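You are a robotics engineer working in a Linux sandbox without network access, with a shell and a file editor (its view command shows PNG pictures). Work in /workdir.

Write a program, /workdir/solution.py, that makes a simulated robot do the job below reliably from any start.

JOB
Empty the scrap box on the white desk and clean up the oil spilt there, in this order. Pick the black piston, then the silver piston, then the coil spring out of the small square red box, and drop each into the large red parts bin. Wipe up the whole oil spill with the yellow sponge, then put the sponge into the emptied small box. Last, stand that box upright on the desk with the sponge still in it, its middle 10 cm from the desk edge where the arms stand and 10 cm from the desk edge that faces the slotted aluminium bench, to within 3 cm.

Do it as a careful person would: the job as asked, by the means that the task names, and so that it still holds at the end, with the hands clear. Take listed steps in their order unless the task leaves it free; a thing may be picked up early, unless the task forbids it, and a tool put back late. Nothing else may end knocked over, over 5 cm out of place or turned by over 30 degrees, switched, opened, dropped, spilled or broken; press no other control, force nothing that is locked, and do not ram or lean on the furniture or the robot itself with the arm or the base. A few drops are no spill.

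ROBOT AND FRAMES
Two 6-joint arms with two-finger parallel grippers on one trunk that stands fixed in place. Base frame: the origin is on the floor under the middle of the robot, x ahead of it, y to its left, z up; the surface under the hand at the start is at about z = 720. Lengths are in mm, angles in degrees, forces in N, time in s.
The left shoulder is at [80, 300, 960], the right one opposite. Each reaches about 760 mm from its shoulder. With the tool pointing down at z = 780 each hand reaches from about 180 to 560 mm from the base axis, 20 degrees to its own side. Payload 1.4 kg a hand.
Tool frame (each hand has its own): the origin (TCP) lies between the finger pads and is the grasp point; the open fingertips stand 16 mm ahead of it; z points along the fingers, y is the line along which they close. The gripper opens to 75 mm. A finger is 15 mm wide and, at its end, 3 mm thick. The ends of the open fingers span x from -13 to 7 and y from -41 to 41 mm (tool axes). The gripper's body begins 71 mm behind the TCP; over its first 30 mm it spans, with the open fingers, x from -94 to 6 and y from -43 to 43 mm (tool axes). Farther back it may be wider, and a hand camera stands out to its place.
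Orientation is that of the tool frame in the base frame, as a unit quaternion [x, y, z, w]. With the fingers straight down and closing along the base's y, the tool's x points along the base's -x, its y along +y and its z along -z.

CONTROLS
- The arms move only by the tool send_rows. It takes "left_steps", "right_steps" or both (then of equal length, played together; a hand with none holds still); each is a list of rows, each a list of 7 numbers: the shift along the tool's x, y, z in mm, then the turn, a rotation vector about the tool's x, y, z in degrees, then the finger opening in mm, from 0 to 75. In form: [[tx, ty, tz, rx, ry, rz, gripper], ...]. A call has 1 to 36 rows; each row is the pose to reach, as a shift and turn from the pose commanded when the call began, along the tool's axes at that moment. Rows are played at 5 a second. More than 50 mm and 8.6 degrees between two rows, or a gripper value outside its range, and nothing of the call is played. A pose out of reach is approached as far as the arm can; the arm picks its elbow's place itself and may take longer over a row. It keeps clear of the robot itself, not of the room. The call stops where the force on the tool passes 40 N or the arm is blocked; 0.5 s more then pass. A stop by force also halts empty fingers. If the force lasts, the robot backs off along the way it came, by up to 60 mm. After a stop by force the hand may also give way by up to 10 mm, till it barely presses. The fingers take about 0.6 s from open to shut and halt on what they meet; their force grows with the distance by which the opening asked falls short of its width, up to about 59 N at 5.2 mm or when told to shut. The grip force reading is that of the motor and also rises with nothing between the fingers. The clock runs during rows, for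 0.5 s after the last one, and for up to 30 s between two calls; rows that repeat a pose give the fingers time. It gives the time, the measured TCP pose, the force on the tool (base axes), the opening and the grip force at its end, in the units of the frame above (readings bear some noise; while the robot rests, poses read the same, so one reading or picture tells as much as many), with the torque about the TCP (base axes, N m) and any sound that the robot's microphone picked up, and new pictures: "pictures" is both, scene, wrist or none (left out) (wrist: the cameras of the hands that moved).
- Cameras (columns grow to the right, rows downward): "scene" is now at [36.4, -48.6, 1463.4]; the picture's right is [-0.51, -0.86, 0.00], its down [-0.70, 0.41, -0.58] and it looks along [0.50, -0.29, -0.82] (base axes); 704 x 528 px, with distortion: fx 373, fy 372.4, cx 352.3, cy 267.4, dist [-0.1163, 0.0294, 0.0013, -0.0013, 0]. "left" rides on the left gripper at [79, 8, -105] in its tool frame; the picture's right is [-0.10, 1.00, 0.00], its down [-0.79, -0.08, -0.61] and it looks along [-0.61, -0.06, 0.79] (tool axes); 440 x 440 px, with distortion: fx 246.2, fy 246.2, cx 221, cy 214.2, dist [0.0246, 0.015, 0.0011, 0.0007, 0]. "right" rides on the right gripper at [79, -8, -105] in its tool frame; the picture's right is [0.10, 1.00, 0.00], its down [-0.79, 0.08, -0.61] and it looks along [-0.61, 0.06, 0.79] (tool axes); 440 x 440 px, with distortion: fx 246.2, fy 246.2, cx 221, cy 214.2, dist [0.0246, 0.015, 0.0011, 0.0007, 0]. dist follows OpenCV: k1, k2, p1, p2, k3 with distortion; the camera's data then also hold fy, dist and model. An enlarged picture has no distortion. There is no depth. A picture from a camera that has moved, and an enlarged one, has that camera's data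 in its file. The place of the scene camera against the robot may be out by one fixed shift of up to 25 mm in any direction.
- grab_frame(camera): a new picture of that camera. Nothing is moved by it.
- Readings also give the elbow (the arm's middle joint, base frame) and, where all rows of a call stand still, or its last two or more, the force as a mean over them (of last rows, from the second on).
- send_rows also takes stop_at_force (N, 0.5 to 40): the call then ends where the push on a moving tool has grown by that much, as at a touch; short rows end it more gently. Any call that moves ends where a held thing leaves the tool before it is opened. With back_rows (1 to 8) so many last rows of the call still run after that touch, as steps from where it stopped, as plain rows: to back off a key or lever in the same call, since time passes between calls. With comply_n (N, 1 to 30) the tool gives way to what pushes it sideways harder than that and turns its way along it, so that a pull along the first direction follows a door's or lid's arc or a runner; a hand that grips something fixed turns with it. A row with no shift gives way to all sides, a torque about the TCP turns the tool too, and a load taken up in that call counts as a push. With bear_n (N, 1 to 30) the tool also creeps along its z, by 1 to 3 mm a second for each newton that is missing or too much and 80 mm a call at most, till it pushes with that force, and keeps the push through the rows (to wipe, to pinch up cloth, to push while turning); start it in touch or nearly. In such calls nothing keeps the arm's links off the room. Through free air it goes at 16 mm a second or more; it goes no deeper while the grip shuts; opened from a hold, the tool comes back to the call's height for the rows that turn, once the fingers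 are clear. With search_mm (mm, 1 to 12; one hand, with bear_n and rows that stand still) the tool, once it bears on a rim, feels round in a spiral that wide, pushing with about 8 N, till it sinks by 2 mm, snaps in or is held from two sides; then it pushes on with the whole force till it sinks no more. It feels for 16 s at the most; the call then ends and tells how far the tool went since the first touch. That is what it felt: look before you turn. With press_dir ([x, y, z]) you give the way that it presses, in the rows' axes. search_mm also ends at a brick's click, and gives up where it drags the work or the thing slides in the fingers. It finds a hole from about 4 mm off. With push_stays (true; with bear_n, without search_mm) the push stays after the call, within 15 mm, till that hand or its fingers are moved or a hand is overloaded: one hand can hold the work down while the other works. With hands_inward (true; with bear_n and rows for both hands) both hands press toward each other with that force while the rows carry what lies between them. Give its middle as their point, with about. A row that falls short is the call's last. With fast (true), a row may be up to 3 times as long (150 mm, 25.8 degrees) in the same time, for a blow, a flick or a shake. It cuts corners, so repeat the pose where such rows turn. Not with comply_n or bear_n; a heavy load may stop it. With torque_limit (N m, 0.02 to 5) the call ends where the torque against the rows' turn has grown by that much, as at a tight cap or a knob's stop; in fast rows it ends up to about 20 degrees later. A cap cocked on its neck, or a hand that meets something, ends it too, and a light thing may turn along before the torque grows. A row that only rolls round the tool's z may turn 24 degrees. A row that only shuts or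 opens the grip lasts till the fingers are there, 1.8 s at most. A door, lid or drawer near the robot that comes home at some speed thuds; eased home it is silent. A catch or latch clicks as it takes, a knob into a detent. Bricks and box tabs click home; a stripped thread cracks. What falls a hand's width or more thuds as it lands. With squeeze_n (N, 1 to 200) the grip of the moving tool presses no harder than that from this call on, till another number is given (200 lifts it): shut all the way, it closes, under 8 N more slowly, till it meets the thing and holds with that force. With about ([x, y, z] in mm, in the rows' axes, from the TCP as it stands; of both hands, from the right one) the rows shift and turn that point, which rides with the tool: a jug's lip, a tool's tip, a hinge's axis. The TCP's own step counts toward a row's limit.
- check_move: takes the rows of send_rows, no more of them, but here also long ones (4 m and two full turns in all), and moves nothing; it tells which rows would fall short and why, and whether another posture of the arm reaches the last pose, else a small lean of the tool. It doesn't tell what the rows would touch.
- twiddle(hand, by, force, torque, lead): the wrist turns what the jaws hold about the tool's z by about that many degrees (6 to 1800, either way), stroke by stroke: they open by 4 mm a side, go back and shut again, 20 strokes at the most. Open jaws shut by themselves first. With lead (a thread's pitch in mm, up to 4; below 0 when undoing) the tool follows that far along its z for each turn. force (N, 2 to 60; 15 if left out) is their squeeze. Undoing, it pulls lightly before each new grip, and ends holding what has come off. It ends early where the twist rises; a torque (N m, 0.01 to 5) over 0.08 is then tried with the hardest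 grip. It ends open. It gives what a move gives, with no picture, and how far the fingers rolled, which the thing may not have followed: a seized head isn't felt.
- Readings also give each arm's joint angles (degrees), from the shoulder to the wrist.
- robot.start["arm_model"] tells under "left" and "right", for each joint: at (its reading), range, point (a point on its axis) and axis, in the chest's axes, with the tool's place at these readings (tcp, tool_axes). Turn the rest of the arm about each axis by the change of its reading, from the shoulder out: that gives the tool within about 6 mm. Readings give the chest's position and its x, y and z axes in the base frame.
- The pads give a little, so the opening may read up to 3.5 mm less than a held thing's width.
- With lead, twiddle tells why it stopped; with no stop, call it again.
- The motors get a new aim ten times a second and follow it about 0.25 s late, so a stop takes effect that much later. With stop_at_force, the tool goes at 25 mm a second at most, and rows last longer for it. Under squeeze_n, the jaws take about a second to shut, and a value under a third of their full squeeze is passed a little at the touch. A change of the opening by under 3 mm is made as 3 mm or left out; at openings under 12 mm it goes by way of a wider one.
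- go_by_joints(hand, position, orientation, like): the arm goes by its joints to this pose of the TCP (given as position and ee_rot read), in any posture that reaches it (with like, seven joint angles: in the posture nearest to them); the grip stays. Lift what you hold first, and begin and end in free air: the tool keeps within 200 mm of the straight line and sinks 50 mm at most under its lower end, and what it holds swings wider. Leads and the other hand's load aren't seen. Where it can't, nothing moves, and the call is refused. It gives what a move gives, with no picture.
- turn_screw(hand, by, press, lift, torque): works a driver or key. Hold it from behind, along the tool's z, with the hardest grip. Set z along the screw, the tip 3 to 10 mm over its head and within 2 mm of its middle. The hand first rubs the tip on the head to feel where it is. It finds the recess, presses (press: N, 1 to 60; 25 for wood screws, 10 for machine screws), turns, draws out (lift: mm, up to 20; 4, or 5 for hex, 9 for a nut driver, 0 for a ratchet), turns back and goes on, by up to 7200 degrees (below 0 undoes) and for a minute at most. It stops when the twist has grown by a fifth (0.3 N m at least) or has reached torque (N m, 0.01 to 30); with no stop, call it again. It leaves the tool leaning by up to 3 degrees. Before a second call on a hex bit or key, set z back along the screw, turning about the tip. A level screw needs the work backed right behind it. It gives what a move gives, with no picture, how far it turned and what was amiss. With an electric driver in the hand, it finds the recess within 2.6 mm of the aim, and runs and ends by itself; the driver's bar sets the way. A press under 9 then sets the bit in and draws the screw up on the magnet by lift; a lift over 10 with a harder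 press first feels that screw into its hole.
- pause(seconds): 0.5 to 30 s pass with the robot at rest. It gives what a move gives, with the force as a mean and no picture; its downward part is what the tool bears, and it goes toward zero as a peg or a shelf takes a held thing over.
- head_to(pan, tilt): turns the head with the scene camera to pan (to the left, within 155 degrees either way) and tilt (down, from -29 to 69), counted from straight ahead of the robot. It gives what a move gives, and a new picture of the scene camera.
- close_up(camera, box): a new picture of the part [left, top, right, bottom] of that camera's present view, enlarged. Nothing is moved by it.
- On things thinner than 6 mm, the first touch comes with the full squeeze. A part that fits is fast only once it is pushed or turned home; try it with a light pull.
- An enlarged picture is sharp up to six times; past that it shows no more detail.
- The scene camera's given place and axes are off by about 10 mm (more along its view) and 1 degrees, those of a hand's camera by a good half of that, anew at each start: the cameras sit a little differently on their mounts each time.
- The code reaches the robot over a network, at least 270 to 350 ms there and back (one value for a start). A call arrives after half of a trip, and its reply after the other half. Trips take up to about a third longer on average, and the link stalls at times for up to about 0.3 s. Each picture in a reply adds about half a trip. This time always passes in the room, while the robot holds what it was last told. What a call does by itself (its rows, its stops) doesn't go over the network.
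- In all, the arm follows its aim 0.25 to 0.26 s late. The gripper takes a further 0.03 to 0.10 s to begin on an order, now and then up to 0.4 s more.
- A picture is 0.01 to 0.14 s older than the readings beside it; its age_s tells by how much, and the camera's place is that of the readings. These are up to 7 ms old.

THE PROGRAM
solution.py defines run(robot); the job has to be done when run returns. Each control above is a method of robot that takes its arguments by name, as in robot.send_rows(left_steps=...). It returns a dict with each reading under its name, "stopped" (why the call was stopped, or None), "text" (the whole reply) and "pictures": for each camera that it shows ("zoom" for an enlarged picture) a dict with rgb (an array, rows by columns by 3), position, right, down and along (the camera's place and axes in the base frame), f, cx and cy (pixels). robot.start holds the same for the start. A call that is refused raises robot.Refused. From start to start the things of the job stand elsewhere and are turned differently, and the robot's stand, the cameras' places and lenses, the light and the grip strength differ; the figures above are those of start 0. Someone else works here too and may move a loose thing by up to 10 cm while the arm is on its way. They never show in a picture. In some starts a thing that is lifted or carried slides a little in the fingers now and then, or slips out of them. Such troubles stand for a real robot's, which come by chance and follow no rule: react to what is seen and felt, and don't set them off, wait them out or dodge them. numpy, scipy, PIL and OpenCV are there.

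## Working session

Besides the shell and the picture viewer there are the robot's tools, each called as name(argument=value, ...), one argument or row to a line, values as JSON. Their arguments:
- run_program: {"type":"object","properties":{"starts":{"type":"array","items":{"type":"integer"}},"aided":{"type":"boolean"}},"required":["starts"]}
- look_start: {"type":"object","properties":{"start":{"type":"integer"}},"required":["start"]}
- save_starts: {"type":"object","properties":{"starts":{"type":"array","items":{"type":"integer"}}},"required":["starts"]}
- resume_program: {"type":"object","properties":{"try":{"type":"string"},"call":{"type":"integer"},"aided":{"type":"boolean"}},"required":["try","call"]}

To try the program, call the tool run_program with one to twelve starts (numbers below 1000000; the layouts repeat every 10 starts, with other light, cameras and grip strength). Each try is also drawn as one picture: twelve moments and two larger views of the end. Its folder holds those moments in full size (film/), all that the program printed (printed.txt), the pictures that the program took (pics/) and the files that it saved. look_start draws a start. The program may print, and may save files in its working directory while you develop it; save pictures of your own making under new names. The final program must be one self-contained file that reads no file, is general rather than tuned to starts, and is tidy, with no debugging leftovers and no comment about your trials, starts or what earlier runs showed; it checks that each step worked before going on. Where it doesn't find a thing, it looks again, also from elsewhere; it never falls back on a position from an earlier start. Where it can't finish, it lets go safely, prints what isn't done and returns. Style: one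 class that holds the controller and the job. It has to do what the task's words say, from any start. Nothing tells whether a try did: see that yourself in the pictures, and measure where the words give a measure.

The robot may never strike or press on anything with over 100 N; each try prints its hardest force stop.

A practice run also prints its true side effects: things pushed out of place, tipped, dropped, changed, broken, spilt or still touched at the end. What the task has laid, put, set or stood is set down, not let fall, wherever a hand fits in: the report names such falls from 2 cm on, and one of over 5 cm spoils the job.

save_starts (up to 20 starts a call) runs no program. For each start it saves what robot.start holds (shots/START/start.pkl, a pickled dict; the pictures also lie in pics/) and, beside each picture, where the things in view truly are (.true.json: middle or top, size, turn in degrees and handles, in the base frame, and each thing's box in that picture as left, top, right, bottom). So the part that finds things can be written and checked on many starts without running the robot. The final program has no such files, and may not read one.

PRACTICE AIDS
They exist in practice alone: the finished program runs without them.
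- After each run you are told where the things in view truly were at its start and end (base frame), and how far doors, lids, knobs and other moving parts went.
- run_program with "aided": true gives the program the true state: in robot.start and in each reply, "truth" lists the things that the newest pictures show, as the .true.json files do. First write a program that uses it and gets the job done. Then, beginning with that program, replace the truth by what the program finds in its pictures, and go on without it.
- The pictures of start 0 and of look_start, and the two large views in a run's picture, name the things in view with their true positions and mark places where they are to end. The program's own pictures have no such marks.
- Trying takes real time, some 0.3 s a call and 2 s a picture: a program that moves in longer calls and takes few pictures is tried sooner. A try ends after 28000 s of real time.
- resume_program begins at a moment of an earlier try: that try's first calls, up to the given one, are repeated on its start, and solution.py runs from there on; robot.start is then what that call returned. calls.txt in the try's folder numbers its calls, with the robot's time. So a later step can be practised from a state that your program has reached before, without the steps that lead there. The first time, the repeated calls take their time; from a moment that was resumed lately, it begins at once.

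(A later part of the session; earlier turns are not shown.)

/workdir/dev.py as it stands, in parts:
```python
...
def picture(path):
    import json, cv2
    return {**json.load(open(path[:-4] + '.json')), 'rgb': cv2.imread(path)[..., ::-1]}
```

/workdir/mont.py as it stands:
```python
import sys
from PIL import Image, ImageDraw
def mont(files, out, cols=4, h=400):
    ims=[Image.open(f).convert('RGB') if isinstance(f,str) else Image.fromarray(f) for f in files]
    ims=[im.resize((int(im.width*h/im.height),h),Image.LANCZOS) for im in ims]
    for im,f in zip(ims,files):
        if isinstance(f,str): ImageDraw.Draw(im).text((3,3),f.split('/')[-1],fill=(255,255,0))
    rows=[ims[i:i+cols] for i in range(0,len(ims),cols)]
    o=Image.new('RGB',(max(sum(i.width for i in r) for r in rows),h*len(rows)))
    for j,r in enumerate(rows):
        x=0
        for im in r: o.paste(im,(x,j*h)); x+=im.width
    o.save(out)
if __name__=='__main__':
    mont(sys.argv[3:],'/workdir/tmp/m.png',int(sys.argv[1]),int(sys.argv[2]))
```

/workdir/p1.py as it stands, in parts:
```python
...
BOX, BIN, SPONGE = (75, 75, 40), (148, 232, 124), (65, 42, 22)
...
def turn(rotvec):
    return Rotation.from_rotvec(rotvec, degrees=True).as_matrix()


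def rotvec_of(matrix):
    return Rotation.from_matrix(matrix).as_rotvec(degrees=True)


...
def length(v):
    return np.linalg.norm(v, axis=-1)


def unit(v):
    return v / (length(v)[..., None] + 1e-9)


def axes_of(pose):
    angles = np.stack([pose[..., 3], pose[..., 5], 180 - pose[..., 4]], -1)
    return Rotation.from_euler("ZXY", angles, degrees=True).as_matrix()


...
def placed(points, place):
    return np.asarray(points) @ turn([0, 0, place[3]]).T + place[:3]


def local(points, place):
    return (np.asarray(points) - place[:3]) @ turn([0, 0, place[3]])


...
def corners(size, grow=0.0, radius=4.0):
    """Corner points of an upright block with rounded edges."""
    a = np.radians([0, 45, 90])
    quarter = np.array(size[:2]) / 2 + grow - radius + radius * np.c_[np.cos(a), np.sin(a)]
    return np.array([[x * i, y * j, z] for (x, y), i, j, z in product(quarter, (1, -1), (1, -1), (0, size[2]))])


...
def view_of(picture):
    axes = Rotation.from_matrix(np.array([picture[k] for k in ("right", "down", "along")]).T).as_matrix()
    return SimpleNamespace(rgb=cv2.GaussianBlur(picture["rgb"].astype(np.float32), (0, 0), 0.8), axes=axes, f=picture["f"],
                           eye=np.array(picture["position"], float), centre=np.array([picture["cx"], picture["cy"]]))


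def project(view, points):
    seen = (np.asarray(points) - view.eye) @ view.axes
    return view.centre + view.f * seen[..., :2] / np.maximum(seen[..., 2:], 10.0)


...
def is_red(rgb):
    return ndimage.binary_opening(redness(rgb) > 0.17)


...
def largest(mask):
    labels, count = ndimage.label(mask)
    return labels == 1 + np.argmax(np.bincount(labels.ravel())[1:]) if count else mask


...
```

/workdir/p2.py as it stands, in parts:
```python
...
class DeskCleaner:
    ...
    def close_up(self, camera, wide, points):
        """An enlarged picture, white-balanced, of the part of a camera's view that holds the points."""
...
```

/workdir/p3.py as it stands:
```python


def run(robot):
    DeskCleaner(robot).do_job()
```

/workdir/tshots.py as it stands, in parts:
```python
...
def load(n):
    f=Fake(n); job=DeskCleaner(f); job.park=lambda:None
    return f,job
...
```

resume_program(
  try="041_start8215",
  call=141,
  aided=true,
)

```text
start 8215: the program ran to its end; ended at 398 s after 15 calls; force stops 0; side effects: parts bin was pushed out of place; picture: runs/042_start8215/film.png
truly, at the start (base frame, mm): large piston middle [484.0, -317.0, 735.0], turned 98.0 degrees; parts bin middle [757.0, -109.0, 782.0], turned 166.0 degrees; small piston middle [447.0, -288.0, 735.0], turned 98.0 degrees; sponge middle [420.0, -220.0, 731.0]; reject box middle [466.0, -303.0, 740.0], turned 98.0 degrees; white desk top [620.0, -200.0, 720.0], turned -180.0 degrees; wide-bore barrel middle [424.0, 564.0, 816.0], turned 116.0 degrees; narrow-bore barrel middle [480.0, 564.0, 816.0], turned 79.0 degrees; wide-bore barrel middle [424.0, 620.0, 816.0], turned 5.0 degrees; wide-bore barrel middle [536.0, 564.0, 816.0], turned 42.0 degrees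; narrow-bore barrel middle [480.0, 620.0, 816.0], turned -32.0 degrees; barrel tray middle [480.0, 620.0, 805.0], turned -180.0 degrees
truly, at the end (base frame, mm): parts bin middle [696.0, -122.0, 782.0], turned 166.0 degrees; sponge middle [454.0, -114.0, 735.0]; reject box middle [455.0, -115.0, 740.0], turned 101.0 degrees; white desk top [620.0, -200.0, 720.0], turned -180.0 degrees; network cable middle [634.0, -128.0, 727.0]; air shut-off valve middle [203.0, 545.0, 911.0], turned to 90.0 degrees (shut 0.0, open 90.0); wide-bore barrel middle [424.0, 564.0, 816.0], turned 116.0 degrees; narrow-bore barrel middle [480.0, 564.0, 816.0], turned 79.0 degrees; wide-bore barrel middle [424.0, 620.0, 816.0], turned 5.0 degrees; wide-bore barrel middle [536.0, 564.0, 816.0], turned 42.0 degrees; narrow-bore barrel middle [480.0, 620.0, 816.0], turned -32.0 degrees; barrel tray middle [480.0, 620.0, 805.0], turned -180.0 degrees; space bar middle [651.0, -570.0, 744.0], slid to -0.0 (shut 0.0, open 2.0); wide-bore barrel middle [424.0, 676.0, 816.0], turned -106.0 degrees
truly, parts that move: space bar slides from 0 (shut) to 2 (open) mm: -0 at the start, -0 to -0 on the way, -0 at the end; escape key slides from 0 (shut) to 2 (open) mm: -0 at the start, -0 to -0 on the way, -0 at the end; air shut-off valve turns from 0 (shut) to 90 (open) degrees: 90 at the start, 90 to 90 on the way, 90 at the end
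IN BIN FRAME {'large piston': [56.0, -44.0, 11.0], 'small piston': [37.0, 91.0, 10.0]} bin tilt 0
```

```bash
cd /workdir && python3 mont.py 4 420 $(ls runs/042_start8215/pics/*zoom.png | tail -4)
```

```text
(no output)
```

View /workdir/tmp/m.png

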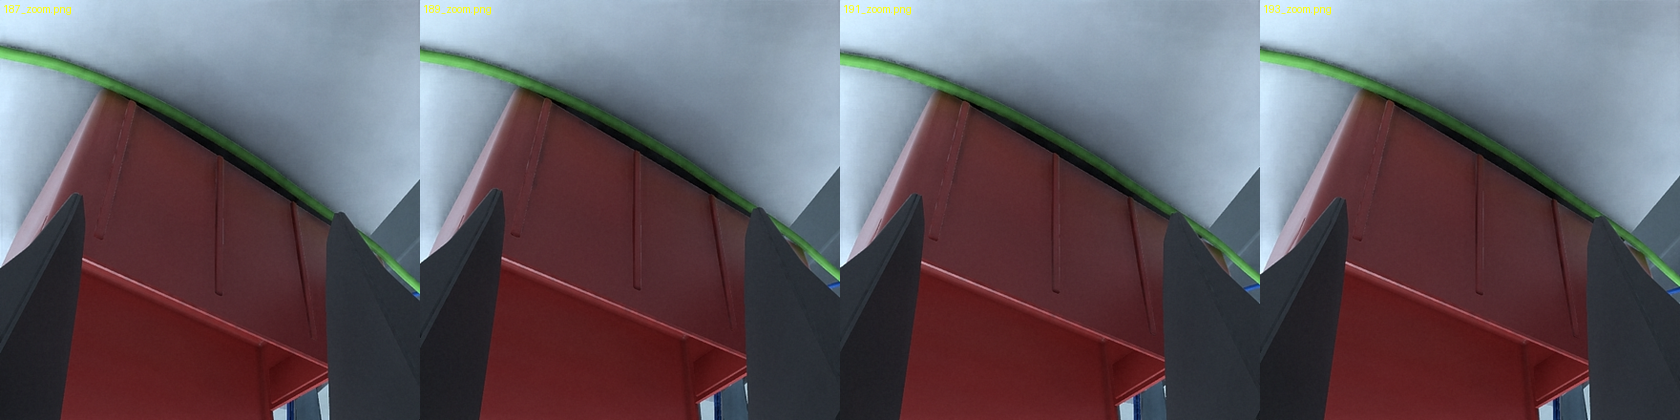

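```bash
cd /workdir && cat > exp_bin.py <<'EOF'


def run(robot):
    names = ("large piston", "small piston", "coil spring")
    found, state = {}, {"s": robot.pause(seconds=0.5)}
    first = robot.grab_frame(camera="scene")
    b = next(t for t in first["truth"] if t["name"] == "parts bin")
    place = np.r_[b["centre"][:2], 720, b["yaw"]]
    way = unit(place[:2] - [80, -300])
    far = length(place[:2] - [80, -300])
    def note(reply, tag):
        for t in reply["truth"]:
            if t["name"] in names and t["centre"][2] < 800:
                found.setdefault(t["name"], (local(t["centre"], place).round().tolist(), tag))
    def zoom(camera, picture, tag):
        px = project(view_of(picture), placed(corners((180, 260, 20)), place)).clip(0, picture["rgb"].shape[1::-1])
        if np.ptp(px, axis=0).min() > 30 and len(found) < 3:
            note(robot.close_up(camera=camera, box=[int(v) for v in (*px.min(0), *px.max(0))]), (camera, tag))
    zoom("scene", first["pictures"]["scene"], 0)
    def go(tag, back, z, pitch, roll, side, opening):
        s = state["s"]
        R1 = axes_of(np.r_[0, 0, 0, np.degrees(np.arctan2(way[1], way[0])), pitch, 0]) @ turn([0, 0, roll])
        p1 = np.r_[place[:2] - back * way + side * np.array([-way[1], way[0]]), z]
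        R0, p0 = Rotation.from_quat(s["right_ee_rot"]).as_matrix(), np.array(s["right_position"])
        d = np.r_[(p1 - p0) @ R0, rotvec_of(R0.T @ R1)]
        s = state["s"] = robot.send_rows(right_steps=[[*map(float, d * k), float(opening)] for k in np.r_[np.linspace(0, 1, 20)[1:], 1]], pictures="wrist")
        note(s, tag)
        zoom("right", s["pictures"]["right"], tag)
        if back < 60:
            zoom("scene", first["pictures"]["scene"], tag)
    back = max(far - 520, 110)
    views = [(40, 970, 55, 100, 0, 75), (40, 950, 55, 0, 60, 75)]
    views += [(back, 930, pitch, 0, side, 20) for pitch in (12, 0) for side in (70, 35, 0, -35, -70)]
    for i, v in enumerate(views):
        if len(found) < 3:
            go(i + 1, *v)
    print("IN BIN FRAME", found)
EOF
cat p1.py exp_bin.py > solution.py
```

```text
(no output)
```

resume_program(
  try="041_start8215",
  call=141,
  aided=true,
)

```text
start 8215: the program ran to its end; ended at 399 s after 28 calls; force stops 0; side effects: none; picture: runs/043_start8215/film.png
truly, at the start (base frame, mm): large piston middle [484.0, -317.0, 735.0], turned 98.0 degrees; parts bin middle [757.0, -109.0, 782.0], turned 166.0 degrees; small piston middle [447.0, -288.0, 735.0], turned 98.0 degrees; sponge middle [420.0, -220.0, 731.0]; reject box middle [466.0, -303.0, 740.0], turned 98.0 degrees; white desk top [620.0, -200.0, 720.0], turned -180.0 degrees; wide-bore barrel middle [424.0, 564.0, 816.0], turned 116.0 degrees; narrow-bore barrel middle [480.0, 564.0, 816.0], turned 79.0 degrees; wide-bore barrel middle [424.0, 620.0, 816.0], turned 5.0 degrees; wide-bore barrel middle [536.0, 564.0, 816.0], turned 42.0 degrees; narrow-bore barrel middle [480.0, 620.0, 816.0], turned -32.0 degrees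; barrel tray middle [480.0, 620.0, 805.0], turned -180.0 degrees
truly, at the end (base frame, mm): parts bin middle [757.0, -109.0, 782.0], turned 166.0 degrees; sponge middle [454.0, -114.0, 735.0]; reject box middle [455.0, -115.0, 740.0], turned 101.0 degrees; white desk top [620.0, -200.0, 720.0], turned -180.0 degrees; network cable middle [636.0, -128.0, 727.0]; air shut-off valve middle [203.0, 545.0, 911.0], turned to 90.0 degrees (shut 0.0, open 90.0); wide-bore barrel middle [424.0, 564.0, 816.0], turned 116.0 degrees; narrow-bore barrel middle [480.0, 564.0, 816.0], turned 79.0 degrees; wide-bore barrel middle [424.0, 620.0, 816.0], turned 5.0 degrees; small piston middle [888.0, 192.0, 828.0], turned -180.0 degrees; sheet of paper middle [988.0, -145.0, 720.0], its own corners [[1093.0, 3.0, 720.0], [883.0, 3.0, 720.0], [883.0, -293.0, 721.0], [1093.0, -293.0, 720.0]], 100% lying open; wide-bore barrel middle [536.0, 564.0, 816.0], turned 42.0 degrees; small piston middle [914.0, 192.0, 828.0], turned -180.0 degrees; narrow-bore barrel middle [480.0, 620.0, 816.0], turned -32.0 degrees; large piston middle [888.0, 218.0, 828.0], turned -180.0 degrees; barrel tray middle [480.0, 620.0, 805.0], turned -180.0 degrees
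truly, parts that move: air shut-off valve turns from 0 (shut) to 90 (open) degrees: 90 at the start, 90 to 90 on the way, 90 at the end; space bar slides from 0 (shut) to 2 (open) mm: -0 at the start, -0 to -0 on the way, -0 at the end
IN BIN FRAME {}
```

```bash
cd /workdir && cat > exp_bin.py <<'EOF'


def run(robot):
    names = ("large piston", "small piston", "coil spring")
    found, state = {}, {"s": robot.pause(seconds=0.5)}
    first = robot.grab_frame(camera="scene")
    head = view_of(first["pictures"]["scene"])
    b = next(t for t in first["truth"] if t["name"] == "parts bin")
    place = np.r_[b["centre"][:2], 720, b["yaw"]]
    way = unit(place[:2] - [80, -300])
    def note(reply, tag):
        for t in reply["truth"]:
            if t["name"] in names and t["centre"][2] < 800:
                found.setdefault(t["name"], (local(t["centre"], place).round().tolist(), tag))
    def zoom(camera, picture, tag):
        px = project(view_of(picture), placed(corners((180, 260, 20)), place)).clip(0, picture["rgb"].shape[1::-1])
        if np.ptp(px, axis=0).min() > 30 and len(found) < 3:
            note(robot.close_up(camera=camera, box=[int(v) for v in (*px.min(0), *px.max(0))]), (camera, tag))
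    note(first, 0)
    zoom("scene", first["pictures"]["scene"], 0)
    def go(tag, p1, pitch, roll):
        s = state["s"]
        R1 = axes_of(np.r_[0, 0, 0, np.degrees(np.arctan2(p1[1] + 300, p1[0] - 80)), pitch, 0]) @ turn([0, 0, roll])
        R0, p0 = Rotation.from_quat(s["right_ee_rot"]).as_matrix(), np.array(s["right_position"])
        d = np.r_[(p1 - p0) @ R0, rotvec_of(R0.T @ R1)]
        s = state["s"] = robot.send_rows(right_steps=[[*map(float, d * k), 75.0] for k in np.r_[np.linspace(0, 1, 20)[1:], 1]], pictures="wrist" if roll else "scene")
        note(s, tag)
        camera = "right" if roll else "scene"
        zoom(camera, s["pictures"][camera], tag)
    views = []
    for back, sides in ((45, (-90, -45, 0, 45, 90)), (-10, (90, 45, 0, -45, -90)), (90, (-45, 0, 45))):
        for side in sides:
            spot = np.r_[place[:2] - back * way + side * np.array([-way[1], way[0]]), 730]
            body = spot + (head.eye - spot) * (990 - 730) / (head.eye[2] - 730)
            views.append((body - [0, 0, 100], 25, 0))
    views.append((np.r_[place[:2] - 40 * way, 970], 50, 105))
    for i, v in enumerate(views):
        if len(found) < 3:
            go(i + 1, *v)
    print("IN BIN FRAME", found)
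EOF
cat p1.py exp_bin.py > solution.py
```

```text
(no output)
```

resume_program(
  try="041_start8215",
  call=141,
  aided=true,
)

```text
start 8215: the program ran to its end; ended at 447 s after 31 calls; force stops 0; side effects: none; picture: runs/044_start8215/film.png
truly, at the start (base frame, mm): large piston middle [484.0, -317.0, 735.0], turned 98.0 degrees; parts bin middle [757.0, -109.0, 782.0], turned 166.0 degrees; small piston middle [447.0, -288.0, 735.0], turned 98.0 degrees; sponge middle [420.0, -220.0, 731.0]; reject box middle [466.0, -303.0, 740.0], turned 98.0 degrees; white desk top [620.0, -200.0, 720.0], turned -180.0 degrees; wide-bore barrel middle [424.0, 564.0, 816.0], turned 116.0 degrees; narrow-bore barrel middle [480.0, 564.0, 816.0], turned 79.0 degrees; wide-bore barrel middle [424.0, 620.0, 816.0], turned 5.0 degrees; wide-bore barrel middle [536.0, 564.0, 816.0], turned 42.0 degrees; narrow-bore barrel middle [480.0, 620.0, 816.0], turned -32.0 degrees; barrel tray middle [480.0, 620.0, 805.0], turned -180.0 degrees
truly, at the end (base frame, mm): parts bin middle [757.0, -109.0, 782.0], turned 166.0 degrees; small piston middle [699.0, -188.0, 730.0], turned 178.0 degrees; sponge middle [454.0, -114.0, 735.0]; reject box middle [455.0, -115.0, 740.0], turned 101.0 degrees; white desk top [620.0, -200.0, 720.0], turned -180.0 degrees; hex bolt middle [728.0, -122.0, 728.0], turned -118.0 degrees; hex bolt middle [738.0, -80.0, 728.0], turned 108.0 degrees; hex bolt middle [718.0, -162.0, 728.0], turned 16.0 degrees; hex bolt middle [776.0, -133.0, 728.0], turned 175.0 degrees; hex bolt middle [789.0, -92.0, 728.0], turned 43.0 degrees; hex bolt middle [767.0, -175.0, 728.0], turned -51.0 degrees; hex bolt middle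 [749.0, -40.0, 728.0], turned -26.0 degrees; network cable middle [636.0, -128.0, 727.0]; hex bolt middle [797.0, -52.0, 728.0], turned -93.0 degrees; air shut-off valve middle [203.0, 545.0, 911.0], turned to 90.0 degrees (shut 0.0, open 90.0); wide-bore barrel middle [424.0, 564.0, 816.0], turned 116.0 degrees
truly, parts that move: air shut-off valve turns from 0 (shut) to 90 (open) degrees: 90 at the start, 90 to 90 on the way, 90 at the end; space bar slides from 0 (shut) to 2 (open) mm: -0 at the start, -0 to -0 on the way, -0 at the end
IN BIN FRAME {'small piston': ([37.0, 91.0, 10.0], 14)}
```

```bash
cd /workdir && cat p1.py p2.py p3.py > solution.py && cmp solution.py tmp/sol_v3.py && cmp solution.py runs/041_start3210/solution.py && cat > tmp/rel.py <<'EOF'
import sys, glob, json, numpy as np
from scipy import ndimage
from PIL import Image, ImageDraw
sys.path.insert(0, '/workdir')
import solution as S
ims = []
for r in sorted(glob.glob('runs/041_*')):
    fs = sorted(glob.glob(r + '/pics/*_zoom.json'), key=lambda s: int(s.split('/')[-1].split('_')[0]))
    js = [json.load(open(f)) for f in fs]
    key = lambda j: j.get('f') or j.get('fx')
    over = [j['position'][2] > 1300 and key(j) < 1.3 * key(js[-1]) for j in js]
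    sel = [fs[i + 1] for i in range(1, len(fs) - 2) if not over[i - 1] and all(over[i:i + 3])]
    print(r, len(sel), ''.join('O' if o else 'z' if j['position'][2] > 1300 else 'h' for o, j in zip(over, js)))
    last = np.array(Image.open(fs[-1][:-4] + 'png').convert('RGB')).astype(float)
    y, x = np.argwhere(S.largest(S.is_red(last))).mean(0)
    for f in sel:
        im = Image.open(f[:-4] + 'png').convert('RGB').crop((int(x - 100), int(y - 90), int(x + 100), int(y + 70))).resize((250, 200), Image.LANCZOS)
        ImageDraw.Draw(im).text((3, 3), r.split('start')[-1], fill=(255, 255, 0))
        ims.append(im)
o = Image.new('RGB', (1500, 200 * ((len(ims) + 5) // 6)))
for i, im in enumerate(ims): o.paste(im, (250 * (i % 6), 200 * (i // 6)))
o.save('tmp/m.png')
EOF
python3 tmp/rel.py
```

```text
runs/041_start10217 3 OhhzhhzOhhhhOOOhhhhhOOOhhhhhOOOhOzhhhhOzhhhhOhhhOhhhhO
runs/041_start11218 3 OhhzhzOzhzOhhhhOOOhhhhOOOhhhhOOOOzhhhhOzhhhOhhhO
runs/041_start12219 3 OhhzhhzOzhhzOhhhhOOOhhhhOOOhhhhOOOOzhhhhOzhhhOhhhhO
runs/041_start3210 3 OhhzhhzOhhhhOOOhhhhhOOOhhhhhOOOhOzhhhhOzhhhOhhhO
runs/041_start4211 3 OhhzhhzOzhhzOhhhhOOOhhhhOOOhhhhOOOOzhhhOzhhhOhhhO
runs/041_start5212 3 OhhzhhzOhhhhhOOOhhhhOOOhhhhhOOOOzhhhhOzhhhOhhhO
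runs/041_start6213 3 OhhzhhzOzhhzOhhhhhOOOhhhhOOOhhhhhOOOOzhhhhOzhhhOhhhhhO
runs/041_start7214 3 OhhzhhzOhhhhOOOhhhhOOOhhhhOOOhOzhhhOzhhhOhhhO
runs/041_start8215 3 OhhzhhzOhhhhOOOhhhhOOOhhhhOOOOzhhhOzhhhOhhhO
runs/041_start9216 3 OhhhzhhzOhhhhOOOhhhhhOOOhhhhOOOOzhhhhOzhhhOhhhO
```

View /workdir/tmp/m.png

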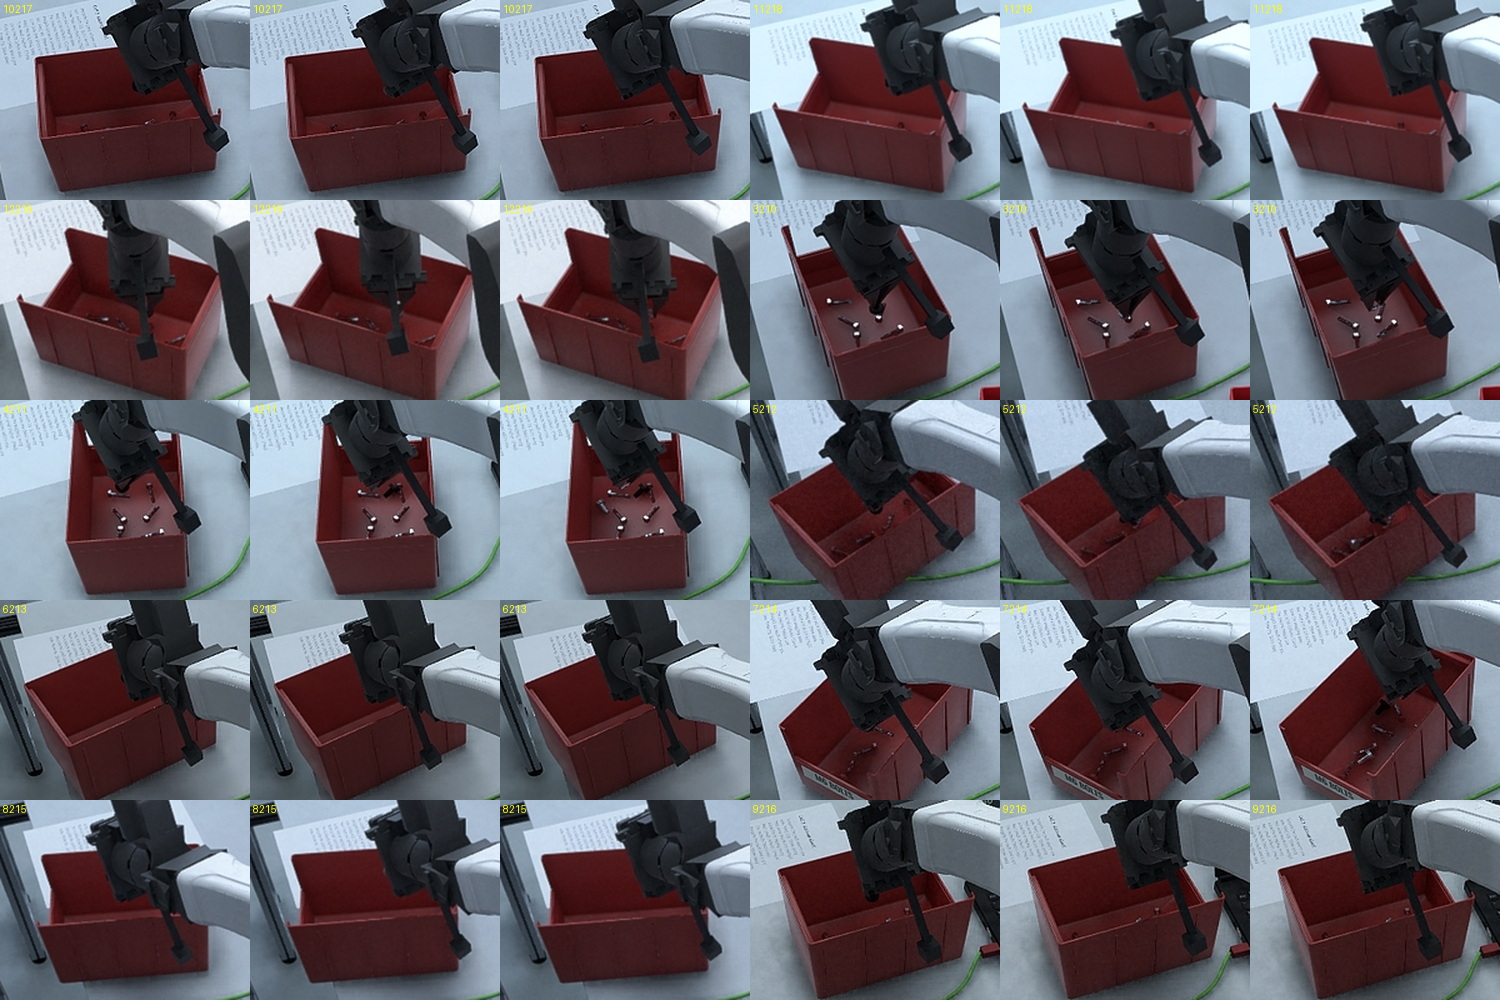

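```bash
cd /workdir && python3 mont.py 5 250 $(ls runs/041_start10217/pics/*_zoom.png | tail -14); tail -34 runs/041_start10217/calls.txt | tr '\n' ';' | sed 's/ s send_rows//g'; python3 -c "import ast;ast.parse(open('solution.py').read())"; grep -n "open(\|import \|print(" solution.py; tail -5 solution.py
```

```text
134 348.7;135 353.7;136 354.1 s close_up;137 357.3;138 357.7 s close_up;139 360.8;140 362.5;141 365.0;142 369.3;143 372.2;144 374.5;145 377.4;146 383.3;147 383.7 s close_up;148 389.9;149 390.3 s close_up;150 391.3 s close_up;151 393.4;152 397.5;153 397.9 s close_up;154 400.8;155 403.3;156 405.6;157 406.0 s close_up;158 409.1;159 410.6;160 413.1;161 415.4;162 417.8;163 420.8;164 422.2;165 425.2;166 431.2;167 431.6 s close_up;7:from functools import partial
8:from itertools import product
9:from types import SimpleNamespace
11:import cv2
12:import numpy as np
13:from scipy import ndimage
14:from scipy.optimize import least_squares
15:from scipy.spatial.transform import Rotation
1363:            print(f"The arm could not be taken away: {trouble}.")
1376:                print(f"Stopped, as {trouble}. Not done: {'; '.join(what for what, _ in steps[done:])}.")
1379:            print(f"Perhaps not done: {doubt}.")
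1380:        print("The rest of the job is done." if self.doubts else "The job is done.")
        print("The rest of the job is done." if self.doubts else "The job is done.")


def run(robot):
    DeskCleaner(robot).do_job()
```

View /workdir/tmp/m.png

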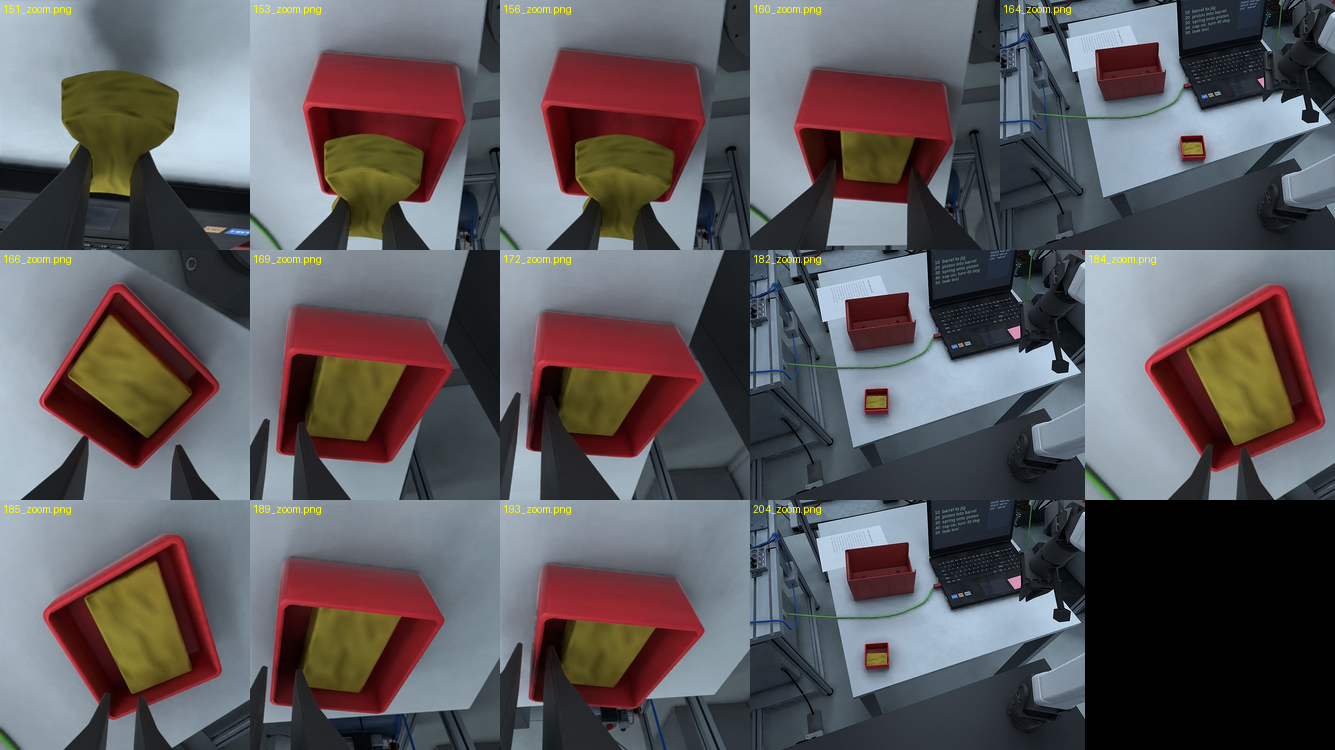

